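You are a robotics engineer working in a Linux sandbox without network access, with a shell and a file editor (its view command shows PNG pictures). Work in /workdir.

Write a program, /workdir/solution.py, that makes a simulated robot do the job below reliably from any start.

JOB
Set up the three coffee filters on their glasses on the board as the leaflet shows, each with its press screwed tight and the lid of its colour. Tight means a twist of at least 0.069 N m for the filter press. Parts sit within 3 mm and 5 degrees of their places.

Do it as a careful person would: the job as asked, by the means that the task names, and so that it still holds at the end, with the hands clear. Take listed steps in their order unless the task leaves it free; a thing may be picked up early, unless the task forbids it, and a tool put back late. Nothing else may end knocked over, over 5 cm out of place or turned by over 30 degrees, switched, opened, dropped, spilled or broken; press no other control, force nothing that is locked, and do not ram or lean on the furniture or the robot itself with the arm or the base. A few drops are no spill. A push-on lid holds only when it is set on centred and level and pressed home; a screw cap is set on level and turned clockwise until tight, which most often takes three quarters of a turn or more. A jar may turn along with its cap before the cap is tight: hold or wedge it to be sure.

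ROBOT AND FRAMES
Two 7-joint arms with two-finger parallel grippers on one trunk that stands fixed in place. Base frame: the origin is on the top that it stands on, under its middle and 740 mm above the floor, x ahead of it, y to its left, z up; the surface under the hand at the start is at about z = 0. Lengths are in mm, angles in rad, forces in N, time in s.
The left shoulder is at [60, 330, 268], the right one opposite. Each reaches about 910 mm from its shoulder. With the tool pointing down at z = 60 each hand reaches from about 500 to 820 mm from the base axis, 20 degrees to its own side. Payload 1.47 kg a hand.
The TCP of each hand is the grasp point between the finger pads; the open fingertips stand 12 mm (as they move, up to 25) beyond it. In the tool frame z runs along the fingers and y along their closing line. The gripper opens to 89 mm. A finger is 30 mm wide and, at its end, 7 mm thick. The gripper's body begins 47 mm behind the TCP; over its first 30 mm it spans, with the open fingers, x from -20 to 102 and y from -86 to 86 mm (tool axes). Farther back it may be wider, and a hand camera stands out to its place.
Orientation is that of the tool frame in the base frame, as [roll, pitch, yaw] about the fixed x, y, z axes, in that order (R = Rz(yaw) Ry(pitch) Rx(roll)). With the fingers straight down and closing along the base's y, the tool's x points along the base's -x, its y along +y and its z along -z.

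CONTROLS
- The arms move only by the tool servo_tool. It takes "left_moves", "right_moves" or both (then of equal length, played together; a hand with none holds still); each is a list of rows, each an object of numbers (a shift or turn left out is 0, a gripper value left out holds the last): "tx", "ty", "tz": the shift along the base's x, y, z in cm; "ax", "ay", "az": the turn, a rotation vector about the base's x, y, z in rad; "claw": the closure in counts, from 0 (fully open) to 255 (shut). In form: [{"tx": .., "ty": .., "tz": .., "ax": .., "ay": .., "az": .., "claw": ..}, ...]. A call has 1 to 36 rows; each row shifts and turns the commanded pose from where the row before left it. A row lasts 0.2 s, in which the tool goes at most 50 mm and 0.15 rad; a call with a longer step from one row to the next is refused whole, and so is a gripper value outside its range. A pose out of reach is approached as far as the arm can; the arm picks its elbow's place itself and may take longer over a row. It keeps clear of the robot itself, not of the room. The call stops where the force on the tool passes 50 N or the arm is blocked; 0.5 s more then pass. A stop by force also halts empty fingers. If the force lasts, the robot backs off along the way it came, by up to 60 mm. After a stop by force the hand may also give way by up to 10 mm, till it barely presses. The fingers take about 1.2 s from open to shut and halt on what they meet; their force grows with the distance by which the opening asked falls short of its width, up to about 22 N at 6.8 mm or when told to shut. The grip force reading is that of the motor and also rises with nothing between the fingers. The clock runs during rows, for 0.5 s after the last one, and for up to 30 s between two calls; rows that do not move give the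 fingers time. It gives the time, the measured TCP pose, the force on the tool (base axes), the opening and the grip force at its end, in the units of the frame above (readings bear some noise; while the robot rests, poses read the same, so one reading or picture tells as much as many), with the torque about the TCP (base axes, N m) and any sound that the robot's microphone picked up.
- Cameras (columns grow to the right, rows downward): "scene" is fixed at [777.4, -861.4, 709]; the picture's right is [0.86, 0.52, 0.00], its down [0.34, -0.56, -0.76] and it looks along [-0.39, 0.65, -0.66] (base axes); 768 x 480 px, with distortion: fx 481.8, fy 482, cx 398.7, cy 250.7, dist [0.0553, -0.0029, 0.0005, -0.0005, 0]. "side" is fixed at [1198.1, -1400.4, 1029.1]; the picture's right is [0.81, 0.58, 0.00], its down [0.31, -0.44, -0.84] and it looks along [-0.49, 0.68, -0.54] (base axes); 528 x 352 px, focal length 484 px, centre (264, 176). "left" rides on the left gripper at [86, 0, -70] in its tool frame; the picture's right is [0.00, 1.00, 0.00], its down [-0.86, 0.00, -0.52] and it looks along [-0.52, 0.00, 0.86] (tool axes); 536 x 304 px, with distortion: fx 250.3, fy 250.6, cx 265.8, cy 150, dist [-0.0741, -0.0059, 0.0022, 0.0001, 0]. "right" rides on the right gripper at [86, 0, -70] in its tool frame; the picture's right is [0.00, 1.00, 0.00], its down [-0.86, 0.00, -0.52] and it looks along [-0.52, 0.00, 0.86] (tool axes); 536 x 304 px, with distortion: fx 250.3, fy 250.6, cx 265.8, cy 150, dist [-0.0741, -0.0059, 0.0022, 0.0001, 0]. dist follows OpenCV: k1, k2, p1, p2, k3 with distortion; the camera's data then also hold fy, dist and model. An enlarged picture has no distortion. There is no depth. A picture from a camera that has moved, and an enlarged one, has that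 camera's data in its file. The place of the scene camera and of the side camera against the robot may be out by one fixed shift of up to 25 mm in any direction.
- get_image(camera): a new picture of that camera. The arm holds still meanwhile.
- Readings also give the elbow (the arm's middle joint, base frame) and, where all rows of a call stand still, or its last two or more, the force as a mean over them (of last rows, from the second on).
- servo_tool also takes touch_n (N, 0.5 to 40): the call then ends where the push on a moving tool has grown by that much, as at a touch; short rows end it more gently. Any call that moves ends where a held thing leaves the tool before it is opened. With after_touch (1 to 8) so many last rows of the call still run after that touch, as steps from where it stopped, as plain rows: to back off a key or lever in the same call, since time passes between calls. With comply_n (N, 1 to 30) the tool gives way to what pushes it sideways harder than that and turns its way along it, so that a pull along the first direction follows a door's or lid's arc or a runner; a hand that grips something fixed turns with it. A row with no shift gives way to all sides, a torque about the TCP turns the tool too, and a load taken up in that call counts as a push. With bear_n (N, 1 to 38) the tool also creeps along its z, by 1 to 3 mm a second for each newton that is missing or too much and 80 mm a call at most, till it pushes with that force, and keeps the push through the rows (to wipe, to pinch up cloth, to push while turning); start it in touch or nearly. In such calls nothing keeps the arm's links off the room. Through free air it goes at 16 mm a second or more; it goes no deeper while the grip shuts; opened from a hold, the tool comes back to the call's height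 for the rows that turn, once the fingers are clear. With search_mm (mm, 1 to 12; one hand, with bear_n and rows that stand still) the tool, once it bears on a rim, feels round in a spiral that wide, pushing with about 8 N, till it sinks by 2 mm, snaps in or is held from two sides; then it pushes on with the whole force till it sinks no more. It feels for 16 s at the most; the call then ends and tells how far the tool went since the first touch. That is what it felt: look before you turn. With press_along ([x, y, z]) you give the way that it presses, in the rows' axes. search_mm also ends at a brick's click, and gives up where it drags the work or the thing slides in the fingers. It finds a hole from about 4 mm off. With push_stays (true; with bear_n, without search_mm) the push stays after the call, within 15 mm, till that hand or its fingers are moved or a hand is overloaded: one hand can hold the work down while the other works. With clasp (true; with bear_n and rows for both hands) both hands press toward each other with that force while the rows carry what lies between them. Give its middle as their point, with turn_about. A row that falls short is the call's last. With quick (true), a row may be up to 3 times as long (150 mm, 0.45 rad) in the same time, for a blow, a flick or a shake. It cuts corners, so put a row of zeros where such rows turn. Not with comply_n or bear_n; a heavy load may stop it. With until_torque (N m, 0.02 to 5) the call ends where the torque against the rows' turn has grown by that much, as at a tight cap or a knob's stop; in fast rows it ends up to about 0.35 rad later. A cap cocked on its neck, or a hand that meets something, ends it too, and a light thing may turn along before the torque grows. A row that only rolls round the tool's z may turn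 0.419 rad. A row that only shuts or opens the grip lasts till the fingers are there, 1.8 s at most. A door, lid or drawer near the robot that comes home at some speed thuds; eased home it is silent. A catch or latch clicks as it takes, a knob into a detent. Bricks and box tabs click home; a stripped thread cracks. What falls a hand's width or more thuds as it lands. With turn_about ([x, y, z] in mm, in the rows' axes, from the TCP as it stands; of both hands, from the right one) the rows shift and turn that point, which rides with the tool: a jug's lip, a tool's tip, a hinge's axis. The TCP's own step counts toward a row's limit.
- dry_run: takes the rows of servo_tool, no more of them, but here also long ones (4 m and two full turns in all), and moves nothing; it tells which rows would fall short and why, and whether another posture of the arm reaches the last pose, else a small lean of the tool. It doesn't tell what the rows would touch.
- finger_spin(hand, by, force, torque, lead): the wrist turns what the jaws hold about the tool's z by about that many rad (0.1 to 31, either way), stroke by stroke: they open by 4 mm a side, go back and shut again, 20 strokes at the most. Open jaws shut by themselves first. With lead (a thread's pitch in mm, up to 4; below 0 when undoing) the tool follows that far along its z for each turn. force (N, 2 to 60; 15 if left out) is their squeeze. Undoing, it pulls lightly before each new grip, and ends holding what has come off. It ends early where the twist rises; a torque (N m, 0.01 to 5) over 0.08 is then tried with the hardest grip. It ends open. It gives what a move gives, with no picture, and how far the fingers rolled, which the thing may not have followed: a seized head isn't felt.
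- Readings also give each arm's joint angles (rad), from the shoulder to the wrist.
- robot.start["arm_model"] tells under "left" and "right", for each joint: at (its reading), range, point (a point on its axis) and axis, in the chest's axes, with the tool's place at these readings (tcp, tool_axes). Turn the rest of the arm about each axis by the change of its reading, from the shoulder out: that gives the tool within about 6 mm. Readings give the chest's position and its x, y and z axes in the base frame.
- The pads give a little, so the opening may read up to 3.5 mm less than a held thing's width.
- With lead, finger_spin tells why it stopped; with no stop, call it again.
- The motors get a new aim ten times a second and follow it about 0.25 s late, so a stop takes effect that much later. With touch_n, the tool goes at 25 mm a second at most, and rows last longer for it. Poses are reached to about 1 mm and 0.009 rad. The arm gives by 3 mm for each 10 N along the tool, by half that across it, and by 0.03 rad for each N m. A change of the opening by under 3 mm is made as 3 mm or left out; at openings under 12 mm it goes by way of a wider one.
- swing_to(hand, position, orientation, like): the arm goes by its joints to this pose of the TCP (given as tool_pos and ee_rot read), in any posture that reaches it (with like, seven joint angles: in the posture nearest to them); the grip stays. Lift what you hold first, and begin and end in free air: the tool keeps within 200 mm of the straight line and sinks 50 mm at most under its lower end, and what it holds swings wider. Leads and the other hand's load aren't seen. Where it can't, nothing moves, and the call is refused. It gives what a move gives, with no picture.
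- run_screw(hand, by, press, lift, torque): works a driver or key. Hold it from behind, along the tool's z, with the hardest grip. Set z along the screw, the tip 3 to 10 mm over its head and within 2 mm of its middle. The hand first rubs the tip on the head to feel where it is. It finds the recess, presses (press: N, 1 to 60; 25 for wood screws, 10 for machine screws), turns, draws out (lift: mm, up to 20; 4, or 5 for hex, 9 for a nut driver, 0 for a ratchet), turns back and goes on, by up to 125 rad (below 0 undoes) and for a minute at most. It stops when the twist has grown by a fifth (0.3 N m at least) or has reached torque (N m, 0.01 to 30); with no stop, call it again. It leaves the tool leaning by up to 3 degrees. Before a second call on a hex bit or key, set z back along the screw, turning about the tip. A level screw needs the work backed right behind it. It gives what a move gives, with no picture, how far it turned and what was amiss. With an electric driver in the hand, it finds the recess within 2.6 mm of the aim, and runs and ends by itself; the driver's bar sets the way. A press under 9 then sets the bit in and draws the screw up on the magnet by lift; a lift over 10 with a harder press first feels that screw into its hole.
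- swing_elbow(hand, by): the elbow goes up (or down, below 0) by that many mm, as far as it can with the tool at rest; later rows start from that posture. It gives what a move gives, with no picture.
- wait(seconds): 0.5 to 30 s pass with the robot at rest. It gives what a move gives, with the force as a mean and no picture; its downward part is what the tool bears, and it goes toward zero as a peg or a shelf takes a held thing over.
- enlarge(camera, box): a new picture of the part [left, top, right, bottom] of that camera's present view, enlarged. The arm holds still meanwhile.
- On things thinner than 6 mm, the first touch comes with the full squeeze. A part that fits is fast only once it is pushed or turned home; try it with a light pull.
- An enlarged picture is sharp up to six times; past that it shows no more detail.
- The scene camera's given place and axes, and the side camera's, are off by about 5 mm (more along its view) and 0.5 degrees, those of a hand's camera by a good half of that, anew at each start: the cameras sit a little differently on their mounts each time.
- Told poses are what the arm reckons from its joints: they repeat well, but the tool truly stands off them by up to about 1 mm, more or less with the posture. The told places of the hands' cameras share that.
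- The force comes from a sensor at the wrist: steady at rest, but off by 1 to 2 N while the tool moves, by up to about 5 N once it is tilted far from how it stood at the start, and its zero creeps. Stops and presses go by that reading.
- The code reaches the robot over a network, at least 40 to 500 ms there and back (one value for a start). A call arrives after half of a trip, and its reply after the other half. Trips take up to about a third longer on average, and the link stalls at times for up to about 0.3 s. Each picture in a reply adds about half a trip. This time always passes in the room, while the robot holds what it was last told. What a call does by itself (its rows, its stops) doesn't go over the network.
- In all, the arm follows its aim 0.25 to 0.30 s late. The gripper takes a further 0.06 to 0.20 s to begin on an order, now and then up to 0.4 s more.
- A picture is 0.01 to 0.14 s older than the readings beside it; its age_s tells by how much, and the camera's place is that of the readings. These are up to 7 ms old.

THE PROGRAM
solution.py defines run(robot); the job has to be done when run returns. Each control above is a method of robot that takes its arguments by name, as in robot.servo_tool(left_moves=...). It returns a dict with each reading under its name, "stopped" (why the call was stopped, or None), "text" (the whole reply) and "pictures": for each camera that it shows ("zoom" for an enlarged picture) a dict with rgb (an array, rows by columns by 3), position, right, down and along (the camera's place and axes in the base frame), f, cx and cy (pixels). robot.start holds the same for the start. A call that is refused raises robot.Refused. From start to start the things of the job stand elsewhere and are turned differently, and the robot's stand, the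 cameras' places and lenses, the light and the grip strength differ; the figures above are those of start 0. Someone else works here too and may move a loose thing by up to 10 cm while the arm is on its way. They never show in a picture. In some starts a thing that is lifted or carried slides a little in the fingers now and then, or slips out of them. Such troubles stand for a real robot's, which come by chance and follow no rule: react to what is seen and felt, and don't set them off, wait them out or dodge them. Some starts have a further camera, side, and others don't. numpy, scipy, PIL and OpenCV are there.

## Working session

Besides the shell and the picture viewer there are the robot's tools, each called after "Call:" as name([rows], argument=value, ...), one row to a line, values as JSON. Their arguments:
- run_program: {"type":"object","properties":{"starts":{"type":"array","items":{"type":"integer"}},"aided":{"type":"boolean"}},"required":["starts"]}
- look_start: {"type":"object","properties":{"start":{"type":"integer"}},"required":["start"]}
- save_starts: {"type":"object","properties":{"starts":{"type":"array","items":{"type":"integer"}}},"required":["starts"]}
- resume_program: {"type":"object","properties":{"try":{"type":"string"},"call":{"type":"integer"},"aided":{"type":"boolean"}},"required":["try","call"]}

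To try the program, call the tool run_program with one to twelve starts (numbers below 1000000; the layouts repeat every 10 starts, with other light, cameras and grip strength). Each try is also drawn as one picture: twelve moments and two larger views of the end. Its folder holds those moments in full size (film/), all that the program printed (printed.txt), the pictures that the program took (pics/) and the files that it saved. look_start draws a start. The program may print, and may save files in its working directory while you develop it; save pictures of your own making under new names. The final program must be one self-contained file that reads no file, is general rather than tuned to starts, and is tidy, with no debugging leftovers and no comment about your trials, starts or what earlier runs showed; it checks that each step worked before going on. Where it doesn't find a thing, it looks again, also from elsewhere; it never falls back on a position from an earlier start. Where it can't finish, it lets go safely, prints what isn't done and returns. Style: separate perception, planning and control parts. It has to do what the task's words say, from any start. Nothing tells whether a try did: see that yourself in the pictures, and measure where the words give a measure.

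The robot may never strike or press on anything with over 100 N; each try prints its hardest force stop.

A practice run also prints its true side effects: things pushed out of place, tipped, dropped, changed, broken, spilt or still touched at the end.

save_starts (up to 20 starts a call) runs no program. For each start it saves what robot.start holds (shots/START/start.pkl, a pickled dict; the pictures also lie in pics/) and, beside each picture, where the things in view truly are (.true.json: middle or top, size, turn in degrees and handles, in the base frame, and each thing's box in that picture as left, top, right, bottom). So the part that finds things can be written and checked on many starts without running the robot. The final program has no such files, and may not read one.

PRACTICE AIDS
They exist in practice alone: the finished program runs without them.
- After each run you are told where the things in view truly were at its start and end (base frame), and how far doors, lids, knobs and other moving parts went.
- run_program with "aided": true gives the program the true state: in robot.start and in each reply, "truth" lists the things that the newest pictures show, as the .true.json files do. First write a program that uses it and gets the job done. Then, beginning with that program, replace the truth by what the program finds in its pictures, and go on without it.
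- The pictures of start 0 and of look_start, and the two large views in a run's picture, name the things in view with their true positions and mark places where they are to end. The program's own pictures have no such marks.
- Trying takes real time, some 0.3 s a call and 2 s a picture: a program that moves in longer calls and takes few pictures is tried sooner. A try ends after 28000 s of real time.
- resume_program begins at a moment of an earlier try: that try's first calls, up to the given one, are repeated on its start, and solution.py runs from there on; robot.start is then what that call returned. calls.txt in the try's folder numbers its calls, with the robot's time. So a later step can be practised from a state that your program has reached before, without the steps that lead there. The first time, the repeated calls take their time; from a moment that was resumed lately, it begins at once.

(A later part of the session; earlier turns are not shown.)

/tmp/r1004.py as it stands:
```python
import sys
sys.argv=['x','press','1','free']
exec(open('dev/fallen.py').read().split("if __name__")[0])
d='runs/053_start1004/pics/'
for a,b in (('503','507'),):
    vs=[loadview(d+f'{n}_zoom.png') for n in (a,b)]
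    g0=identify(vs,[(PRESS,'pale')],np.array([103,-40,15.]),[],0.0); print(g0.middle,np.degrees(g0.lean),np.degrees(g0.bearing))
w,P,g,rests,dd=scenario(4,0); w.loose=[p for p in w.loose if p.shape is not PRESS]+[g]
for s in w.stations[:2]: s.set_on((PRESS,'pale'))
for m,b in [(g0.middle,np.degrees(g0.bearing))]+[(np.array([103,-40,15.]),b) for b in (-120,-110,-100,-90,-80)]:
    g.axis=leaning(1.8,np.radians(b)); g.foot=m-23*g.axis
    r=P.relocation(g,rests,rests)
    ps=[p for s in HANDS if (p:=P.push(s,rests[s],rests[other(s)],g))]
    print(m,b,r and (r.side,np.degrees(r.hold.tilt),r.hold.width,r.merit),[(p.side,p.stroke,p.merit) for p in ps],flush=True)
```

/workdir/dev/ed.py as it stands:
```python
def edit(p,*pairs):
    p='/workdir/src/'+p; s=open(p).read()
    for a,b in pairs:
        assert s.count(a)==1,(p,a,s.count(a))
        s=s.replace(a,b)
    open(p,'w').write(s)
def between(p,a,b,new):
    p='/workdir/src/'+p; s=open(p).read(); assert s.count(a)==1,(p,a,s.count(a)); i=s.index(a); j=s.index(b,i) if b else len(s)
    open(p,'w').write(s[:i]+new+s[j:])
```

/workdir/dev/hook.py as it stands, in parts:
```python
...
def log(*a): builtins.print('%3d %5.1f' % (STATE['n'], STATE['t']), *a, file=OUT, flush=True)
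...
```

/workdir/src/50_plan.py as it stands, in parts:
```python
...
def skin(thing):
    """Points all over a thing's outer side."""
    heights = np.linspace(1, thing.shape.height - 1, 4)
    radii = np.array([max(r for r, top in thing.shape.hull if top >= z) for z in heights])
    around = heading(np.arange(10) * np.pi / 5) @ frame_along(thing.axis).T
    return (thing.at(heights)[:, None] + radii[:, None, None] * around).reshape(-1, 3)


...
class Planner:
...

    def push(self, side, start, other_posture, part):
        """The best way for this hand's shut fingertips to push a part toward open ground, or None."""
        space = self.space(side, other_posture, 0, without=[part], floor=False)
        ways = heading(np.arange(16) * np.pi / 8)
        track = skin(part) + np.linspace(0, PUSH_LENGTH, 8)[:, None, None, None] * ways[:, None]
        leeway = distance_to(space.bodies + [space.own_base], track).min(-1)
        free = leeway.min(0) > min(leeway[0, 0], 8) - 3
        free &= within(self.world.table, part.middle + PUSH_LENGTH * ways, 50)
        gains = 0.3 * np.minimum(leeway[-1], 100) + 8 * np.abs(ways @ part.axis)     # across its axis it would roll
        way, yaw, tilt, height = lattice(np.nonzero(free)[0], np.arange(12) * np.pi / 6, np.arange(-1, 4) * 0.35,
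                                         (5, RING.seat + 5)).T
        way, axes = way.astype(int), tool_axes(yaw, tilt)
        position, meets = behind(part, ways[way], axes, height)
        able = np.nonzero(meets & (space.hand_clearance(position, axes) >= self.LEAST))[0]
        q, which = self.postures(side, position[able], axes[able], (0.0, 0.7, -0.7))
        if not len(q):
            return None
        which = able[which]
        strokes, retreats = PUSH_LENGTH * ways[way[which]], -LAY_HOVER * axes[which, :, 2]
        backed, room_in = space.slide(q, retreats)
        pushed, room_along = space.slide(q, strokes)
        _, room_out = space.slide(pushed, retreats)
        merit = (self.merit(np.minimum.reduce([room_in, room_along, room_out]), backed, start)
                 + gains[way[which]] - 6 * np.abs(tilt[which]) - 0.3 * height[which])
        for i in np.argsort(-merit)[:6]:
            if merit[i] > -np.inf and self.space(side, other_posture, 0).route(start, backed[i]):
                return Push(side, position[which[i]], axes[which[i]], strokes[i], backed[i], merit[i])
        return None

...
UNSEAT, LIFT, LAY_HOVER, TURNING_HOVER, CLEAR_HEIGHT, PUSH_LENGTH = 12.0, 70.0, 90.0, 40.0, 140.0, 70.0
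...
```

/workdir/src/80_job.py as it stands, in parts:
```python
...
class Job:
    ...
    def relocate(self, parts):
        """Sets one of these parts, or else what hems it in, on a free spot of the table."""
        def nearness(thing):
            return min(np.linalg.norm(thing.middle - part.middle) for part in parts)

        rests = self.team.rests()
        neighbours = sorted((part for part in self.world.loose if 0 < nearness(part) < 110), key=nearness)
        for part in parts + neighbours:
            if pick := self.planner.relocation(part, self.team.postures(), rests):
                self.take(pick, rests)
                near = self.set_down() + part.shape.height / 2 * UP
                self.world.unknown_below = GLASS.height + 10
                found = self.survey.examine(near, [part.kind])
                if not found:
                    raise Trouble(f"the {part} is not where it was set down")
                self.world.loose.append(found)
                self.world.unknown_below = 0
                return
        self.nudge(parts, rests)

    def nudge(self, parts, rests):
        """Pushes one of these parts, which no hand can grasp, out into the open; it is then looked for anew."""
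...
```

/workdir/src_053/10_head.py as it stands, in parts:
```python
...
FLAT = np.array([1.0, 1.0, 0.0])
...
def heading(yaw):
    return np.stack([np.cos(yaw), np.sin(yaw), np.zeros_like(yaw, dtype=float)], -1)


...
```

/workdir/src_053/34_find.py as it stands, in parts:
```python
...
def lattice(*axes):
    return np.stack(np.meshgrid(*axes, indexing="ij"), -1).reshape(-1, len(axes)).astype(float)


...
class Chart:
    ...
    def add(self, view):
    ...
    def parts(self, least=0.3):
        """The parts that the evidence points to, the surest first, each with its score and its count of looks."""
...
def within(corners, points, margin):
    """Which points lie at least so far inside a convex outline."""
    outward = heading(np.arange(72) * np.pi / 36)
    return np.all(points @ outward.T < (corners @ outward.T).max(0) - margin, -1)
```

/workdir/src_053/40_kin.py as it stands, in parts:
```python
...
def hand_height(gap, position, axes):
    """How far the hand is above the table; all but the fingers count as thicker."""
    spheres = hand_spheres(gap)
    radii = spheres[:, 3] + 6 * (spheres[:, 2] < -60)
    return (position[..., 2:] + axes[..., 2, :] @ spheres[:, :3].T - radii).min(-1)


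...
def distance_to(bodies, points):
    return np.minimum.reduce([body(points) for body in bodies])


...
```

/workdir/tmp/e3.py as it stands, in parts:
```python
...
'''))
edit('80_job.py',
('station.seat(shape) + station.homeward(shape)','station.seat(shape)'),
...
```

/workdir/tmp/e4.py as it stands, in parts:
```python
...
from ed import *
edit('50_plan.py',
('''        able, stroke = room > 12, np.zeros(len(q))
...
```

```bash
cd /workdir && python - <<'E'
import sys; sys.path.insert(0,'dev')
from ed import edit, between
between('50_plan.py','    def push(self, side, start, other_posture, part):','        way, yaw, tilt, height = lattice(','''    def ways_out(self, space, part):
        """The level directions in which a part can slide without harm, and how much each is worth."""
        ways = heading(np.arange(16) * np.pi / 8)
        shifts = np.linspace(0, PUSH_LENGTH, 8)[:, None, None] * ways
        leeway = distance_to(space.bodies + [space.own_base], skin(part) + shifts[:, :, None]).min(-1)
        reach = np.min([np.linalg.norm((part.middle + shifts - arm.shoulder) * FLAT, axis=-1)
                        for arm in self.arms.values()], 0)
        free = (leeway.min(0) > np.minimum(leeway[0], 8) - 3) & (reach[-1] < np.maximum(reach[0], 800))
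        free &= within(self.world.table, part.middle + shifts[-1], 50)
        worth = 0.3 * np.minimum(leeway[-1], 100) + 8 * np.abs(ways @ part.axis)     # across its axis it would roll
        return ways[free], worth[free]

    def push(self, side, start, other_posture, part):
        """The best way for this hand's shut fingertips to push a part toward open ground, or None."""
        space = self.space(side, other_posture, 0, without=[part], floor=False)
        ways, worth = self.ways_out(space, part)
        if not len(ways):
            return None
''')
edit('50_plan.py',('lattice(np.nonzero(free)[0], np.arange(12) * np.pi / 6, np.arange(-1, 4) * 0.35,','lattice(np.arange(len(ways)), np.arange(12) * np.pi / 6, np.arange(-1, 4) * 0.35,'),
('+ gains[way[which]] -','+ worth[way[which]] -'))
edit('80_job.py',('"""Sets one of these parts, or else what hems it in, on a free spot of the table."""','"""Sets one of these parts, or else what hems it in, on a free spot of the table; failing that, nudges it."""'))
E
cat dev/x_slip.py > dev/x_push.py; cat >> dev/x_push.py <<'E'
FUSES = (3, 3, 4)
NUDGED = set()
_relocate = Job.relocate
def relocate(self, parts):
    key = parts[0].shape
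    if key not in NUDGED:
        NUDGED.add(key); log('PRINT forced nudge', parts[0], parts[0].middle, 'lean %.0f' % np.degrees(parts[0].lean))
        return self.nudge(parts, self.team.rests())
    return _relocate(self, parts)
Job.relocate = relocate
_push = Planner.push
def push(self, *a):
    r = _push(self, *a); log('PRINT push', r and (r.side, r.stroke.round(), 'h %.0f merit %.0f' % (hand_height(0, r.position, r.axes), r.merit))); return r
Planner.push = push
E
OMP_NUM_THREADS=2 timeout 200 python /tmp/r1004.py | head -3; ./build.sh dev/x_push.py; awk 'length>120' src/*.py
```

```text
[101.75 -38.81  14.93] 103.13240312354819 -107.86478897565411
[101.75 -38.81  14.93] -107.86478897565411 ('left', np.float64(85.0), np.float64(19.0), np.float64(-6.005705530594482)) [('left', array([26.79, 64.67,  0.  ]), np.float64(41.409335898297066)), ('right', array([ -0., -70.,   0.]), np.float64(37.87623774596133))]
[103. -40.  15.] -120 ('left', np.float64(165.0), np.float64(40.0), np.float64(4.916865632806845)) [('left', array([26.79, 64.67,  0.  ]), np.float64(40.73191729589747)), ('right', array([ -0., -70.,   0.]), np.float64(39.361410673182874))]
2649 solution.pyTraceback (most recent call last):
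  File "/tmp/r1004.py", line 14, in <module>
    print(m,b,r and (r.side,np.degrees(r.hold.tilt),r.hold.width,r.merit),[(p.side,p.stroke,p.merit) for p in ps],flush=True)
    ~~~~~^^^^^^^^^^^^^^^^^^^^^^^^^^^^^^^^^^^^^^^^^^^^^^^^^^^^^^^^^^^^^^^^^^^^^^^^^^^^^^^^^^^^^^^^^^^^^^^^^^^^^^^^^^^^^^^^^^^^
BrokenPipeError: [Errno 32] Broken pipe
Exception ignored on flushing sys.stdout:
BrokenPipeError: [Errno 32] Broken pipe
```

Call:
run_program(starts=[300,301,303,306,307,309], aided=true)

```text
start 300: the program ran to its end; ended at 2334 s after 1046 calls; force stops 0; side effects: none; picture: runs/056_start300/film.png
truly, at the start (base frame, mm): serving board middle [343.0, -243.0, 14.0], turned -39.0 degrees; small glass middle [334.0, -62.0, 38.0], turned -46.0 degrees; red filter cup middle [615.0, -369.0, 27.0], turned -44.0 degrees; red filter lid middle [98.0, -123.0, 21.0], turned -18.0 degrees; small glass middle [193.0, 40.0, 38.0], turned -50.0 degrees; gold filter cup middle [725.0, -390.0, 27.0], turned -50.0 degrees; gold filter lid middle [194.0, -82.0, 21.0], turned -32.0 degrees; small glass middle [270.0, 103.0, 38.0], turned -34.0 degrees; blue filter cup middle [550.0, -269.0, 27.0], turned -38.0 degrees; blue filter lid middle [83.0, 114.0, 21.0], turned -40.0 degrees; filter press middle [441.0, -436.0, 23.0], turned -26.0 degrees; filter press middle [545.0, -510.0, 23.0], turned -36.0 degrees; filter press middle [628.0, -529.0, 23.0], turned -13.0 degrees; leaflet middle [588.0, -34.0, 133.0], turned -34.0 degrees
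truly, at the end (base frame, mm): serving board middle [343.0, -242.0, 14.0], turned -39.0 degrees; small glass middle [418.0, -300.0, 58.0], turned -155.0 degrees; red filter cup middle [270.0, -181.0, 116.0], turned -122.0 degrees; red filter lid middle [271.0, -180.0, 158.0], turned -18.0 degrees; small glass middle [270.0, -182.0, 58.0], turned -47.0 degrees; gold filter cup middle [344.0, -240.0, 116.0], turned 56.0 degrees; gold filter lid middle [344.0, -239.0, 158.0], turned -140.0 degrees; small glass middle [344.0, -241.0, 58.0], turned -123.0 degrees; blue filter cup middle [418.0, -299.0, 116.0], turned 55.0 degrees; blue filter lid middle [418.0, -299.0, 158.0], turned 129.0 degrees; filter press middle [270.0, -181.0, 134.0], turned -113.0 degrees; filter press middle [344.0, -240.0, 134.0], turned 98.0 degrees; filter press middle [418.0, -299.0, 134.0], turned -28.0 degrees
t=148 Setback: the leaflet or the board was not found
t=321 Setback: the leaflet or the board was not found
t=492 Setback: the leaflet or the board was not found
t=669 Setback: the leaflet or the board was not found
t=838 Setback: the leaflet or the board was not found
t=991 Setback: the right hand did not arrive: DROP glass at [ 313.3 -239.1  190.1]
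t=1096 Setback: things on the table have moved
t=1509 Setback: the right arm was stopped: DROP blue cup at [ 539.2 -248.7  130.7]
t=1757 Setback: the right arm was stopped: DROP press at [ 672.2 -593.7  143.8]
t=2170 Setback: the right arm was stopped: DROP blue lid at [169.5   7.2 179.4]
t=2334 The three filters are set up.

start 301: the program ran to its end; ended at 1973 s after 1206 calls; force stops 0; side effects: none; picture: runs/056_start301/film.png
truly, at the start (base frame, mm): serving board middle [401.0, 47.0, 14.0], turned 173.0 degrees; small glass middle [556.0, -150.0, 38.0], turned -170.0 degrees; red filter cup middle [96.0, -85.0, 27.0], turned 176.0 degrees; red filter lid middle [626.0, -58.0, 21.0], turned 178.0 degrees; small glass middle [684.0, -164.0, 38.0], turned 147.0 degrees; gold filter cup middle [-24.0, -125.0, 27.0], turned 155.0 degrees; gold filter lid middle [647.0, 70.0, 21.0], turned 178.0 degrees; small glass middle [809.0, -166.0, 38.0], turned -179.0 degrees; blue filter cup middle [261.0, -132.0, 27.0], turned 148.0 degrees; blue filter lid middle [769.0, 29.0, 21.0], turned -171.0 degrees; filter press middle [173.0, 74.0, 23.0], turned 157.0 degrees; filter press middle [113.0, -1.0, 23.0], turned -142.0 degrees; filter press middle [89.0, 69.0, 23.0], turned 174.0 degrees; leaflet middle [515.0, -332.0, 133.0], turned -178.0 degrees
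truly, at the end (base frame, mm): serving board middle [401.0, 47.0, 14.0], turned 173.0 degrees; small glass middle [307.0, 57.0, 58.0], turned 93.0 degrees; red filter cup middle [495.0, 34.0, 116.0], turned -38.0 degrees; red filter lid middle [494.0, 34.0, 158.0], turned -45.0 degrees; small glass middle [400.0, 46.0, 58.0], turned -109.0 degrees; gold filter cup middle [400.0, 46.0, 116.0], turned 131.0 degrees; gold filter lid middle [399.0, 46.0, 158.0], turned 61.0 degrees; small glass middle [496.0, 35.0, 58.0], turned 130.0 degrees; blue filter cup middle [306.0, 58.0, 116.0], turned -130.0 degrees; blue filter lid middle [305.0, 58.0, 158.0], turned -99.0 degrees; filter press middle [306.0, 58.0, 134.0], turned -100.0 degrees; filter press middle [495.0, 34.0, 134.0], turned 109.0 degrees; filter press middle [400.0, 46.0, 134.0], turned 114.0 degrees; leaflet middle [515.0, -333.0, 133.0], turned -178.0 degrees
t=163 Setback: the right arm was stopped: DROP glass at [ 541.3 -117.6  151.1]
t=561 Setback: the right arm was stopped: DROP gold cup at [  -4.3 -195.5  115.6]
t=832 Setback: the right arm was stopped: DROP press at [200.5  65.5 144. ]
t=1123 Setback: the left hand did not arrive: stopped in row 3 (left hand): the held thing left the tool; the commanded pose is now the measured one
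t=1345 Setback: the left arm was stopped: DROP red lid at [552.7 -18.9 142.1]
t=1418 Setback: the right arm was stopped: stopped (right hand): the held thing left the tool; the commanded pose is now the measured one
t=1608 Setback: the gold lid is not between the fingers as it should be
t=1973 The three filters are set up.

start 303: the program ran to its end; ended at 1605 s after 982 calls; force stops 0; side effects: none; picture: runs/056_start303/film.png
truly, at the start (base frame, mm): serving board middle [454.0, 26.0, 14.0], turned 174.0 degrees; small glass middle [606.0, -101.0, 38.0], turned 174.0 degrees; red filter cup middle [219.0, -132.0, 27.0], turned -170.0 degrees; red filter lid middle [763.0, 180.0, 21.0], turned 153.0 degrees; small glass middle [712.0, -55.0, 38.0], turned -165.0 degrees; gold filter cup middle [97.0, -76.0, 27.0], turned -175.0 degrees; gold filter lid middle [703.0, 48.0, 21.0], turned 157.0 degrees; small glass middle [857.0, -19.0, 38.0], turned -166.0 degrees; blue filter cup middle [346.0, -145.0, 27.0], turned -180.0 degrees; blue filter lid middle [833.0, 77.0, 21.0], turned -170.0 degrees; filter press middle [237.0, -26.0, 23.0], turned 168.0 degrees; filter press middle [245.0, 68.0, 23.0], turned -163.0 degrees; filter press middle [25.0, 133.0, 23.0], turned 173.0 degrees; leaflet middle [501.0, -334.0, 133.0], turned -180.0 degrees
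truly, at the end (base frame, mm): serving board middle [454.0, 26.0, 14.0], turned 174.0 degrees; small glass middle [360.0, 35.0, 58.0], turned -127.0 degrees; red filter cup middle [550.0, 16.0, 116.0], turned 71.0 degrees; red filter lid middle [550.0, 16.0, 158.0], turned 131.0 degrees; small glass middle [455.0, 25.0, 58.0], turned -84.0 degrees; gold filter cup middle [455.0, 24.0, 116.0], turned -73.0 degrees; gold filter lid middle [456.0, 24.0, 158.0], turned 73.0 degrees; small glass middle [550.0, 16.0, 58.0], turned -61.0 degrees; blue filter cup middle [360.0, 35.0, 116.0], turned 135.0 degrees; blue filter lid middle [360.0, 34.0, 158.0], turned 58.0 degrees; filter press middle [550.0, 16.0, 134.0], turned 39.0 degrees; filter press middle [360.0, 35.0, 134.0], turned 79.0 degrees; filter press middle [455.0, 24.0, 134.0], turned 16.0 degrees; leaflet middle [501.0, -334.0, 133.0], turned -180.0 degrees
t=228 Setback: things on the table have moved
t=291 Setback: the right arm was stopped: DROP gold cup at [127.  -33.1 133.7]
t=813 Setback: the right arm was stopped: DROP press at [276.3  76.4 277.6]
t=926 Setback: things on the table have moved
t=1435 Setback: the left arm was stopped: DROP red lid at [774.8 220.1 143.1]
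t=1605 The three filters are set up.

start 306: the program ran to its end; ended at 2045 s after 1125 calls; force stops 0; side effects: none; picture: runs/056_start306/film.png
truly, at the start (base frame, mm): serving board middle [292.0, 297.0, 14.0], turned -150.0 degrees; small glass middle [492.0, 388.0, 38.0], turned -141.0 degrees; red filter cup middle [112.0, 27.0, 27.0], turned -134.0 degrees; red filter lid middle [355.0, 525.0, 21.0], turned -145.0 degrees; small glass middle [617.0, 372.0, 38.0], turned -156.0 degrees; gold filter cup middle [121.0, -113.0, 27.0], turned -146.0 degrees; gold filter lid middle [437.0, 447.0, 21.0], turned -116.0 degrees; small glass middle [651.0, 497.0, 38.0], turned -163.0 degrees; blue filter cup middle [214.0, 59.0, 27.0], turned -154.0 degrees; blue filter lid middle [582.0, 590.0, 21.0], turned -150.0 degrees; filter press middle [136.0, 160.0, 23.0], turned -151.0 degrees; filter press middle [22.0, 160.0, 23.0], turned -143.0 degrees; filter press middle [79.0, -49.0, 23.0], turned -125.0 degrees; leaflet middle [436.0, 61.0, 133.0], turned -135.0 degrees
truly, at the end (base frame, mm): serving board middle [292.0, 297.0, 14.0], turned -150.0 degrees; small glass middle [292.0, 298.0, 58.0], turned -11.0 degrees; red filter cup middle [376.0, 344.0, 116.0], turned 110.0 degrees; red filter lid middle [375.0, 345.0, 158.0], turned 93.0 degrees; small glass middle [375.0, 344.0, 58.0], turned -158.0 degrees; gold filter cup middle [293.0, 299.0, 116.0], turned -98.0 degrees; gold filter lid middle [293.0, 298.0, 158.0], turned 33.0 degrees; small glass middle [209.0, 250.0, 58.0], turned 48.0 degrees; blue filter cup middle [210.0, 250.0, 116.0], turned 35.0 degrees; blue filter lid middle [210.0, 250.0, 158.0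], turned 18.0 degrees; filter press middle [376.0, 344.0, 134.0], turned -50.0 degrees; filter press middle [210.0, 250.0, 134.0], turned 62.0 degrees
t=108 Setback: the left hand did not arrive: DROP glass at [386.8 380.3 169.7]
t=638 Setback: the left arm was stopped: DROP blue cup at [183.7  99.3 133.5]
t=890 Setback: a cup is missing
t=1234 Setback: the left arm was stopped: DROP press at [ 92.  164.1 141. ]
t=1776 Setback: the left arm was stopped: DROP gold lid at [411.2 480.  143.3]
t=2045 The three filters are set up.

start 307: the program ran to its end; ended at 2396 s after 1364 calls; force stops 0; side effects: none; picture: runs/056_start307/film.png
truly, at the start (base frame, mm): serving board middle [359.0, 198.0, 14.0], turned -134.0 degrees; small glass middle [550.0, 303.0, 38.0], turned -157.0 degrees; red filter cup middle [219.0, -84.0, 27.0], turned -141.0 degrees; red filter lid middle [486.0, 472.0, 21.0], turned -155.0 degrees; small glass middle [613.0, 367.0, 38.0], turned -151.0 degrees; gold filter cup middle [102.0, -153.0, 27.0], turned -150.0 degrees; gold filter lid middle [320.0, 372.0, 21.0], turned -111.0 degrees; small glass middle [757.0, 384.0, 38.0], turned -163.0 degrees; blue filter cup middle [255.0, 0.0, 27.0], turned -135.0 degrees; blue filter lid middle [631.0, 487.0, 21.0], turned -154.0 degrees; filter press middle [154.0, 118.0, 23.0], turned -99.0 degrees; filter press middle [182.0, 41.0, 23.0], turned -114.0 degrees; filter press middle [136.0, -12.0, 23.0], turned -109.0 degrees; leaflet middle [576.0, 49.0, 133.0], turned -146.0 degrees
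truly, at the end (base frame, mm): serving board middle [359.0, 198.0, 14.0], turned -134.0 degrees; small glass middle [360.0, 199.0, 58.0], turned 175.0 degrees; red filter cup middle [426.0, 267.0, 116.0], turned -10.0 degrees; red filter lid middle [425.0, 267.0, 158.0], turned -69.0 degrees; small glass middle [425.0, 267.0, 58.0], turned -153.0 degrees; gold filter cup middle [360.0, 198.0, 116.0], turned -77.0 degrees; gold filter lid middle [359.0, 199.0, 158.0], turned -135.0 degrees; small glass middle [294.0, 130.0, 58.0], turned 148.0 degrees; blue filter cup middle [294.0, 130.0, 116.0], turned -108.0 degrees; blue filter lid middle [294.0, 130.0, 158.0], turned 159.0 degrees
t=56 Setback: the leaflet or the board was not found
t=139 Setback: the leaflet or the board was not found
t=223 Setback: the leaflet or the board was not found
t=276 Setback: the leaflet or the board was not found
t=346 Setback: the leaflet or the board was not found
t=473 Setback: the left arm was stopped: DROP glass at [723.4 388.7 147.7]
t=937 Setback: the left arm was stopped: DROP gold cup at [ 82.  -56.8 136. ]
t=1265 Setback: the right arm was stopped: stopped (right hand): the held thing left the tool; the commanded pose is now the measured one
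t=1386 Setback: the right arm was stopped: DROP press at [117.6   2.7 145.8]
t=2013 Setback: the left arm was stopped: DROP red lid at [463.2 567.2 150.6]
t=2238 Setback: the left hand did not arrive: stopped in row 4 (left hand): the held thing left the tool; the commanded pose is now the measured one
t=2396 The three filters are set up.

start 309: the program ran to its end; ended at 1697 s after 955 calls; force stops 0; side effects: none; picture: runs/056_start309/film.png
truly, at the start (base frame, mm): serving board middle [332.0, -185.0, 14.0], turned -82.0 degrees; small glass middle [459.0, -69.0, 38.0], turned -110.0 degrees; red filter cup middle [433.0, -512.0, 27.0], turned -91.0 degrees; red filter lid middle [172.0, 123.0, 21.0], turned -74.0 degrees; small glass middle [468.0, 104.0, 38.0], turned -85.0 degrees; gold filter cup middle [457.0, -595.0, 27.0], turned -93.0 degrees; gold filter lid middle [195.0, -75.0, 21.0], turned -118.0 degrees; small glass middle [490.0, 196.0, 38.0], turned -58.0 degrees; blue filter cup middle [457.0, -426.0, 27.0], turned -68.0 degrees; blue filter lid middle [314.0, 229.0, 21.0], turned -57.0 degrees; filter press middle [340.0, -439.0, 23.0], turned -75.0 degrees; filter press middle [169.0, -502.0, 23.0], turned -112.0 degrees; filter press middle [301.0, -530.0, 23.0], turned -75.0 degrees; leaflet middle [636.0, -188.0, 133.0], turned -87.0 degrees
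truly, at the end (base frame, mm): serving board middle [332.0, -185.0, 14.0], turned -82.0 degrees; small glass middle [320.0, -90.0, 58.0], turned -160.0 degrees; red filter cup middle [320.0, -90.0, 116.0], turned -144.0 degrees; red filter lid middle [320.0, -90.0, 158.0], turned 118.0 degrees; small glass middle [345.0, -279.0, 58.0], turned -37.0 degrees; gold filter cup middle [333.0, -184.0, 116.0], turned -119.0 degrees; gold filter lid middle [332.0, -184.0, 158.0], turned 146.0 degrees; small glass middle [333.0, -184.0, 58.0], turned -121.0 degrees; blue filter cup middle [346.0, -278.0, 116.0], turned -19.0 degrees; blue filter lid middle [346.0, -279.0, 158.0], turned -117.0 degrees; filter press middle [320.0, -90.0, 134.0], turned -9.0 degrees; filter press middle [333.0, -184.0, 134.0], turned -158.0 degrees; filter press middle [346.0, -278.0, 134.0], turned 100.0 degrees
t=162 Setback: the right arm was stopped: DROP glass at [491.7 129.3 152. ]
t=498 Setback: the right hand did not arrive: DROP red cup at [ 292.5 -122.5  197.4]
t=704 Setback: the right arm was stopped: DROP press at [ 355.5 -422.2  242.8]
t=1305 Setback: the right arm was stopped: DROP red lid at [111.3  86.6 141. ]
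t=1697 The three filters are set up.
```

```bash
cd /workdir; for d in runs/056_start30*; do echo == $d; grep -E "PRINT (forced|push)" $d/out.txt | cut -c1-150; done | head -70; python dev/offs.py runs/056_* | cut -c1-200 | tail -30
```

```text
== runs/056_start300
377 1249.1 PRINT forced nudge glass [ 483.1 -652.3   24.6] lean 86
377 1249.1 PRINT push None
377 1249.1 PRINT push ('right', array([-27., -65.,   0.]), 'h 5 merit 55')
590 1642.1 PRINT forced nudge blue cup [ 581.9 -336.9   28.9] lean 84
590 1642.1 PRINT push ('left', array([ 27., -65.,   0.]), 'h 25 merit 40')
590 1642.1 PRINT push ('right', array([ 65., -27.,   0.]), 'h 5 merit 56')
== runs/056_start301
148 233.3 PRINT forced nudge glass [ 558.9 -195.2   24.6] lean 86
148 233.3 PRINT push ('left', array([-65.,  27.,   0.]), 'h 25 merit 20')
148 233.3 PRINT push ('right', array([-65.,  27.,   0.]), 'h 25 merit 18')
602 1002.5 PRINT forced nudge press [138.5 -45.4  14.9] lean 103
602 1002.5 PRINT push ('left', array([ -0., -70.,   0.]), 'h 5 merit 55')
602 1002.5 PRINT push ('right', array([ -0., -70.,   0.]), 'h 5 merit 54')
907 1501.7 PRINT forced nudge gold lid [666.9  82.6  17.8] lean 123
907 1501.7 PRINT push ('left', array([65., 27.,  0.]), 'h 5 merit 56')
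907 1501.7 PRINT push ('right', array([65., 27.,  0.]), 'h 5 merit 54')
907 1501.7 PRINT push ('left', array([ 49., -49.,   0.]), 'h 5 merit 49')
907 1501.7 PRINT push ('right', array([ 49., -49.,   0.]), 'h 5 merit 49')
== runs/056_start303
263 378.6 PRINT forced nudge gold cup [  69.5 -109.5   27.6] lean 97
263 378.6 PRINT push ('left', array([-49., -49.,   0.]), 'h 5 merit 44')
263 378.6 PRINT push ('right', array([-49., -49.,   0.]), 'h 5 merit 41')
691 1120.2 PRINT forced nudge press [  19.9 -120.3   14.9] lean 103
691 1120.2 PRINT push ('left', array([-49., -49.,   0.]), 'h 5 merit 47')
691 1120.2 PRINT push ('right', array([-49., -49.,   0.]), 'h 5 merit 44')
== runs/056_start306
198 345.4 PRINT forced nudge glass [383.1 492.9  24.6] lean 86
198 345.4 PRINT push ('left', array([49., 49.,  0.]), 'h 25 merit 29')
198 345.4 PRINT push None
405 731.0 PRINT forced nudge blue cup [388.2 239.1  27.6] lean 97
405 731.0 PRINT push ('left', array([-49., -49.,   0.]), 'h 5 merit 24')
405 731.0 PRINT push ('right', array([-49., -49.,   0.]), 'h 5 merit 24')
799 1455.8 PRINT forced nudge press [-32.3 170.   12.6] lean 103
799 1455.8 PRINT push ('left', array([-70.,   0.,   0.]), 'h 5 merit 49')
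799 1455.8 PRINT push ('right', array([-49.,  49.,   0.]), 'h 5 merit 44')
1027 1864.7 PRINT forced nudge gold lid [480.4 520.2  17.8] lean 123
1027 1864.7 PRINT push ('left', array([49., 49.,  0.]), 'h 5 merit 56')
1027 1864.7 PRINT push None
== runs/056_start307
376 621.3 PRINT forced nudge glass [755.8 482.3  23.2] lean 86
376 621.3 PRINT push ('left', array([27., 65.,  0.]), 'h 5 merit 54')
376 621.3 PRINT push None
617 1064.9 PRINT forced nudge gold cup [   0.6 -158.3   27.6] lean 97
617 1064.9 PRINT push ('left', array([65., 27.,  0.]), 'h 5 merit 30')
617 1064.9 PRINT push ('right', array([-70.,   0.,   0.]), 'h 5 merit 38')
968 1699.5 PRINT forced nudge press [213.5 -65.7  14.9] lean 103
968 1699.5 PRINT push ('left', array([ 49., -49.,   0.]), 'h 5 merit 56')
968 1699.5 PRINT push ('right', array([ 49., -49.,   0.]), 'h 5 merit 57')
1218 2131.2 PRINT forced nudge red lid [462.3 634.5  17.8] lean 123
1218 2131.2 PRINT push ('left', array([-27.,  65.,   0.]), 'h 5 merit 56')
1218 2131.2 PRINT push None
== runs/056_start309
158 280.3 PRINT forced nudge glass [451.7  51.   24.6] lean 86
158 280.3 PRINT push ('left', array([-27.,  65.,   0.]), 'h 25 merit 49')
158 280.3 PRINT push ('right', array([-27.,  65.,   0.]), 'h 25 merit 47')
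576 1011.3 PRINT forced nudge press [ 396.8 -664.2   14.9] lean 103
576 1011.3 PRINT push None
576 1011.3 PRINT push ('right', array([ -0., -70.,   0.]), 'h 5 merit 57')
816 1437.3 PRINT forced nudge red lid [222.  177.9  17.8] lean 123
816 1437.3 PRINT push ('left', array([-65., -27.,   0.]), 'h 5 merit 54')
816 1437.3 PRINT push ('right', array([-65., -27.,   0.]), 'h 5 merit 56')
runs/056_start300 [2.1 1.  1.4 3.  3.2 2.2] 3
runs/056_start301 [1.6 1.4 1.  1.5 2.2 2.2] 3
runs/056_start303 [1.5 1.  1.  2.2 2.8 1.4] 3
runs/056_start306 [1.  1.4 1.4 2.2 1.4 1. ] 3
runs/056_start307 [1.4 1.  1.4 1.2 1.  1. ] 3
runs/056_start309 [1.5 1.4 1.  1.5 1.5 1. ] 3
g-r c-g l-c c-r l-r l-g
[1.2 0.8 0.8 1.5 1.7 1.1] [1.6 1.4 1.4 2.2 2.9 2.2] [2.1 1.4 1.4 3.  3.2 2.2]
{'name': 'serving board', 'centre': [332.0, -185.0, 14.0], 'size': [300.0, 100.0, 28.0], 'yaw': -82.0, 'tilt': 0, 'foot_top_z': [0.0, 28.0]}
```

```bash
cd /workdir && cat src/34_find.py; sed -n 30,142p src/30_view.py
```

```text
# ======================================================================================
# Perception: finding the leaflet, the board and the parts by their colours
# ======================================================================================

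def seen_mean(values):
    """The mean over the last axis of the values in sight, and which share of them is."""
    seen = np.isfinite(values)
    return np.where(seen, values, 0).sum(-1) / np.maximum(seen.sum(-1), 1), seen.mean(-1)


def lattice(*axes):
    return np.stack(np.meshgrid(*axes, indexing="ij"), -1).reshape(-1, len(axes)).astype(float)


def climb(score, start, steps, rounds):
    """Follows a score uphill on ever finer lattices: the best arguments and their score."""
    offsets = lattice(*[(0, -1, 1)] * len(start)) * steps
    for _ in range(rounds):
        for _ in range(6):
            scores = score(start + offsets)
            start = start + offsets[np.argmax(scores)]
            if np.argmax(scores) == 0:
                break
        offsets = offsets / 2
    return start, scores.max()


def placed(poses, points):
    """Points given in a thing's own axes, for each (x, y, yaw) of that thing."""
    x, y, yaw = poses.T[..., None]
    c, s = np.cos(yaw), np.sin(yaw)
    return np.stack([x + c * points[:, 0] - s * points[:, 1], y + s * points[:, 0] + c * points[:, 1],
                     points[:, 2] + 0 * x], -1)


class Pattern:
    """A rigid thing on the table, as two sets of points that must each show their paint."""

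    def __init__(self, first, second, anchor, good_score):
        self.patches, self.anchor, self.good_score = (first, second), np.array([anchor], float), good_score

    def score(self, views, poses, stride=1):
        total, weight = 0, 0.3
        for view in views:
            (a, a_seen), (b, b_seen) = (seen_mean(view.read(paint, placed(poses, points[::stride])))
                                        for paint, points in self.patches)
            total, weight = total + a * b * a_seen * b_seen, weight + a_seen * b_seen
        return total / weight

    def find(self, views, table):
        """The best (x, y, yaw) on the table and its score. The anchor is a point with the first paint."""
        ground = ground_grid(12).reshape(-1, 3)
        ground = ground[within(table, ground, -30)]
        votes, _ = seen_mean(np.stack([view.read(self.patches[0][0], ground + self.anchor * UP) for view in views], -1))
        spots = ground[np.argsort(-votes)[:min(2500, max(1, np.sum(votes > 0.3)))]]
        poses = lattice(np.zeros(1), np.zeros(1), np.arange(48) * np.pi / 24)
        poses[:, :2] = -placed(poses, self.anchor)[:, 0, :2]
        poses = (spots[:, None] + poses).reshape(-1, 3)
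        poses = poses[np.argsort(-self.score(views, poses, 7))[:3000]]
        return self.refine(views, poses[np.argmax(self.score(views, poses))])

    def refine(self, views, pose):
        return climb(lambda poses: self.score(views, poses), pose, np.array([8, 8, 0.05]), 4)


def leaflet_pattern():
    """The three dark boards printed on the leaflet, and the blank paper about them."""
    dark = np.vstack([lattice(np.linspace(60, 189, 10), (51, 89)), lattice((61, 103, 146, 188), (62, 78)),
                      np.linspace((-186, 202), (-120, 183), 8), np.linspace((-80, 58), (20, 27), 8)])
    blank = np.vstack([lattice(np.linspace(62, 190, 7), (25, 39, 101, 115)), lattice((48, 204), (52, 70, 88)),
                       np.linspace((-176, 220), (-116, 204), 5), np.linspace((-192, 184), (-132, 163), 5),
                       np.linspace((-88, 42), (-10, 15), 5), lattice((70, 130, 190), (288,))])
    flat = Leaflet(np.zeros(3), 0.0)
    return Pattern(("wood", flat.at(*dark.T)), ("paper", flat.at(*blank.T)), flat.at(103, 70), 0.45)


def board_pattern():
    """The board's top and the table about it."""
    inside = np.vstack([lattice(np.linspace(-145, 145, 13), (-45, 45), (20,)),
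                        lattice((-145, -135, -45, 45, 135, 145), (-22, 0, 22), (20,))])
    outside = np.vstack([lattice(np.linspace(-145, 145, 13), (-62, 62), (10,)),
                         lattice((-163, 163), np.linspace(-45, 45, 9), (10,))])
    return Pattern(("wood", inside), ("table", outside), (45, 0, 20), 0.3)


LEAFLET_PATTERN, BOARD_PATTERN = leaflet_pattern(), board_pattern()
PANEL = np.array([[81.0, 70.0], [124.5, 70.0], [168.0, 70.0]])


def read_colours(view, leaflet):
    """The colours of the three filters in the leaflet's view from above, left to right; or None."""
    spots = PANEL[:, None] + 8 * heading(np.arange(12) * np.pi / 6)[:, :2]
    points = leaflet.at(spots[..., 0], spots[..., 1])
    shares = np.array([np.nan_to_num(view.read(colour, points)).mean(-1) for colour in COLOURS])
    rows, columns = linear_sum_assignment(-shares.T)
    return [COLOURS[i] for i in columns] if shares[columns, rows].min() > 0.25 else None


@lru_cache(None)
def silhouettes(shape):
    """Offsets from the middle that lie inside and just outside the outline, for every 10 degrees of view."""
    inside, outside = [], []
    for angle in np.radians(np.arange(0, 181, 10)):
        mask = np.zeros((161, 161), np.uint8)
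        for z in np.arange(0.25, shape.height, 0.5):
            radius = shape.radius_at(z)
            cv2.ellipse(mask, (80, round(80 + (z - shape.height / 2) * np.sin(angle))),
                        (round(radius), round(radius * abs(np.cos(angle)))), 0, 0, 360, 1, -1)
        beyond = ndimage.distance_transform_edt(mask == 0) - ndimage.distance_transform_edt(mask)
        for points, chosen in ((inside, beyond < -2.5), (outside, (beyond > 4) & (beyond < 9))):
            offsets = np.argwhere(chosen)[:, ::-1] - 80.0
            points.append(offsets[(np.arange(40) * 0.618034 % 1 * len(offsets)).astype(int)])
    return np.array(inside), np.array(outside)


def likeness(view, shape, colour, middles, axis=UP):
    """How well a part at each of these places explains the picture (up to 1), and how well it is seen."""
    rays = unit(view.position - middles)
    across = unit(np.cross(axis, rays) + 1e-6)
    plane = np.stack([across, np.cross(rays, across)], -2)
    which = np.round(np.degrees(np.arccos(np.clip(np.sum(rays * axis, -1), -1, 1))) / 10).astype(int)
    inside, outside = (view.read(colour, middles[:, None] + offsets[which] @ plane) for offsets in silhouettes(shape))
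    behind = np.sort(outside, -1)[np.arange(len(outside)), np.isfinite(outside).sum(-1) // 2, None]
    (covered, seen), (spilled, seen_about) = (seen_mean(ramp(v - behind, 0.04, 0.16)) for v in (inside, outside))
    return covered - spilled, ramp(seen, 0.5, 0.9) * ramp(seen_about, 0.3, 0.7)


KINDS = [(GLASS, "pale"), (PRESS, "pale")] + [(shape, colour) for shape in (CUP, LID) for colour in COLOURS]


class Chart:
    """Gathers from views, for each spot of the table, the evidence that a part stands there."""
    STEP = 4

    def __init__(self, table, level, rings, fallen=()):
        """level gives the height of the top at points of the table; fallen holds the kinds that may be lying.

        The insides of the rings are left out.
        """
        self.fallen = fallen
        low, high = table.min(0), table.max(0)
        x, y = np.meshgrid(*(np.arange(low[i], high[i], self.STEP) for i in (0, 1)), indexing="ij")
        self.ground = np.stack([x, y, 0 * x], -1)
        self.ground[..., 2] = level(self.ground)
        self.on_table = within(table, self.ground, 15)
        for ring in rings:
            self.on_table &= np.linalg.norm((self.ground - ring.foot) * FLAT, axis=-1) > 22
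        self.evidence = {kind: np.zeros(x.shape) for kind in KINDS}
        self.looks = {kind: np.zeros(x.shape) for kind in KINDS}

    def add(self, view):
        for shape, colour in KINDS:
            middles = self.ground + shape.height / 2 * UP
            core = view.read(colour, middles)
            seen = ndimage.uniform_filter(np.isfinite(core).astype(float), 9)
            sharp = ramp(view.pixels_per_mm(middles) * unit(view.position - middles)[..., 2], 0.15, 0.4)
            weight, score = ramp(seen, 0.7, 1) * sharp, np.zeros(core.shape)
            darkest = ndimage.minimum_filter(ndimage.uniform_filter(np.nan_to_num(core, nan=1), 3), 25)
            likely = (ndimage.uniform_filter(np.nan_to_num(core), 7) - darkest > 0.09) & self.on_table & (weight > 0)
            if likely.any():
                axes = shape.resting_axes(12) if (shape, colour) in self.fallen else [UP]
                spots = self.ground[likely]
                scores, shares = np.stack([likeness(view, shape, colour, spots + shape.middle_height(axis) * UP, axis)
                                           for axis in axes], 1)
                score[likely] = np.max(scores * (shares >= 0.8 * shares[0]), 0)
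                weight[likely] *= shares[0]
            self.evidence[shape, colour] += weight * np.maximum(score, 0)
            self.looks[shape, colour] += weight

    def looks_at(self, points):
        """How many good looks these points of the table have had."""
        cells = (points - self.ground[0, 0])[..., 1::-1] / self.STEP
        return np.nan_to_num(sample(np.minimum.reduce(list(self.looks.values())), cells))

    def parts(self, least=0.3):
        """The parts that the evidence points to, the surest first, each with its score and its count of looks."""
        found = []
        for kind in KINDS:
            score = self.evidence[kind] / (self.looks[kind] + 0.25)
            peaks = (score > least) & (score == ndimage.maximum_filter(score, 9))
            found += [(Thing(*kind, self.ground[i]), score[i], self.looks[kind][i]) for i in zip(*np.nonzero(peaks))]
        kept = []
        for entry in sorted(found, key=lambda entry: -entry[1] - 0.2 * (entry[0].shape is GLASS and entry[1] > 0.5)):
            if not any(overlap(entry[0], thing) for thing, _, _ in kept):
                kept.append(entry)
        return kept


def apart(one, another):
    """How far two things are from each other, as seen from above."""
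    return np.linalg.norm((one.middle - another.middle)[:2])


def overlap(one, another):
    return apart(one, another) < 0.8 * (one.shape.radius + another.shape.radius)


def explains(part, sign):
    """Whether a part accounts for a sign on the chart."""
    return part.colour == sign.colour and apart(part, sign) < (16 if part.standing else 20)


def within(corners, points, margin):
    """Which points lie at least so far inside a convex outline."""
    outward = heading(np.arange(72) * np.pi / 36)
    return np.all(points @ outward.T < (corners @ outward.T).max(0) - margin, -1)


    def axes(self):
        """right, down and along, as rows."""
        return turn(self.mount_error[3:]) @ self.told_axes

    def project(self, points):
        return self.pixels((points - self.position) @ self.axes.T)

    def pixels(self, local):
        """Where points given in the camera's own axes show."""
        depth = np.maximum(local[..., 2], 1e-3)
        x, y = local[..., 0] / depth, local[..., 1] / depth
        r2 = np.minimum(x * x + y * y, 2.5)
        k1, k2, p1, p2, k3 = self.lens
        gain = 1 + r2 * (k1 + r2 * (k2 + r2 * k3))
        bent = np.stack([x * gain + 2 * p1 * x * y + p2 * (r2 + 2 * x * x),
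                         y * gain + 2 * p2 * x * y + p1 * (r2 + 2 * y * y)], -1)
        return np.clip(bent * self.focal + self.centre, -1e4, 1e4)

    def shows(self, pixels, border=0):
        return np.all((pixels >= border) & (pixels <= self.size - 1 - border), -1)

    def pixels_per_mm(self, points):
        return self.focal[0] / np.maximum((points - self.position) @ self.axes[2], 20.0)

    def shade(self, bodies):
        """Notes how far each ray gets before one of these bodies blocks the view."""
        pixels = np.indices(self.depth.shape)[::-1].reshape(2, -1).T * float(self.COARSE)
        flat = cv2.undistortPoints(((pixels - self.centre) / self.focal)[:, None], np.eye(3), self.lens)[:, 0]
        rays = unit(np.column_stack([flat, np.ones(len(flat))])) @ self.axes
        depth, reach, going = self.depth.reshape(-1), np.full(len(rays), 30.0), np.arange(len(rays))
        while len(going):
            free = distance_to(bodies, self.position + reach[going, None] * rays[going]) - 0.012 * reach[going]
            depth[going[free < 0]] = reach[going[free < 0]]
            reach[going] += np.maximum(free, 2 + 0.02 * reach[going])
            going = going[reach[going] < np.minimum(depth[going], 1500)]

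    def sees(self, points, pixels=None):
        pixels = self.project(points) if pixels is None else pixels
        depth = sample(self.depth, pixels / self.COARSE, cv2.INTER_NEAREST)
        return self.shows(pixels) & (np.sum((points - self.position) ** 2, -1) < depth ** 2)

    def read(self, paint, points):
        """How much these points look like a kind of surface; NaN where they are not in sight."""
        pixels = self.project(points)
        return np.where(self.sees(points, pixels), sample(self.paint[paint], pixels), np.nan)

    @cached_property
    def light(self):
        return np.log(cv2.GaussianBlur(self.rgb.astype(np.float32), (0, 0), 0.6) + 10)

    def edge_field(self, blur):
        """Per pixel, a vector at twice the angle of the edge there, of length near 1 on a clear edge."""
        if blur not in self.edge_fields:
            smooth = cv2.GaussianBlur(self.light, (0, 0), blur)
            gx, gy = (cv2.Sobel(smooth, cv2.CV_32F, *order, scale=blur / 8) for order in ((1, 0), (0, 1)))
            doubled = np.stack([(gy * gy - gx * gx).sum(-1), -2 * (gx * gy).sum(-1)], -1)
            strength = np.sqrt(np.linalg.norm(doubled, axis=-1)) + 1e-6
            nearby = ndimage.maximum_filter(strength, int(4 * blur) | 1)
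            self.edge_fields[blur] = (doubled / (strength * (nearby + 0.02))[..., None]).astype(np.float32)
        return self.edge_fields[blur]

    @cached_property
    def paint(self):
        """For each kind of surface, how much each pixel looks like it (0 to 1).

        Tints are taken against the green of the table, which cancels the camera's colour cast.
        """
        level = self.light[..., 1]
        warm, cool = self.light[..., 0] - level, self.light[..., 2] - level
        green = (np.abs(warm + cool + 0.55) < 0.3) & (np.abs(warm - cool + 0.05) < 0.5) & (level > 4)
        table = [np.median(c[green]) for c in (warm, cool, level)] if green.mean() > 0.04 else [-0.27, -0.2, 4.95]
        warm, cool, level = warm - table[0], cool - table[1], level - table[2]
        pale = 0.85 * warm + 0.53 * cool
        tinted = ramp(np.abs(0.53 * warm - 0.85 * cool), 0.12, 0.2)
        return {
            "table": (1 - ramp(pale, 0.07, 0.13)) * (1 - tinted) * ramp(pale, -0.6, -0.5) * ramp(level, -1.3, -1.0),
            "pale": ramp(pale, -0.15, 0.35) * (1 - ramp(pale, 0.55, 0.65)) * (1 - tinted) * ramp(level, -0.9, -0.6),
            "paper": ramp(pale, 0.15, 0.22) * (1 - ramp(warm, 0.5, 0.6)) * ramp(level, -0.5, -0.2),
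            "red": ramp(warm, 0.85, 1.1) * ramp(cool, -1.1, -0.9),
            "gold": ramp(-cool, 0.6, 0.9) * ramp(warm, 0.1, 0.25) * (1 - ramp(warm, 0.8, 0.95)),
            "blue": ramp(cool, 0.35, 0.5) * (1 - ramp(warm, -0.1, 0.1)),
            "wood": ramp(warm, 0.4, 0.5) * (1 - ramp(warm, 1.0, 1.15)) * (1 - ramp(cool, 0.1, 0.2))
            * (1 - ramp(level, -0.1, 0.1))}


def ramp(value, low, high):
    return np.clip((value - low) / (high - low), 0, 1).astype(np.float32)


def sample(image, pixels, method=cv2.INTER_LINEAR):
    flat = pixels.reshape(-1, 2).astype(np.float32)
    padded = np.resize(flat, (len(flat) // 1000 + 1, 1000, 2))
    values = cv2.remap(image, padded, None, method, borderValue=(np.nan,) * 4)
    return values.reshape(-1, *image.shape[2:])[:len(flat)].reshape(pixels.shape[:-1] + image.shape[2:])


def ground_grid(step, reach=1100):
    x, y = np.meshgrid(np.arange(-reach / 2, reach, step), np.arange(-reach, reach, step), indexing="ij")
    return np.stack([x, y, np.zeros_like(x)], -1).astype(float)


def table_outline(views):
    """The corners of the convex patch of table that these views show."""
    ground = ground_grid(10)
    seen = np.any([view.read("table", ground) > 0.5 for view in views], 0)
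    seen = ndimage.binary_opening(seen, np.ones((5, 5)))
    if not seen.any():
        return np.zeros((0, 3))
    patches = ndimage.label(ndimage.binary_dilation(seen, iterations=12))[0]
    points = ground[seen & (patches == np.argmax(np.bincount(patches[seen])))]
    return points[cv2.convexHull(points[:, :2].astype(np.float32), returnPoints=False).ravel()]
```

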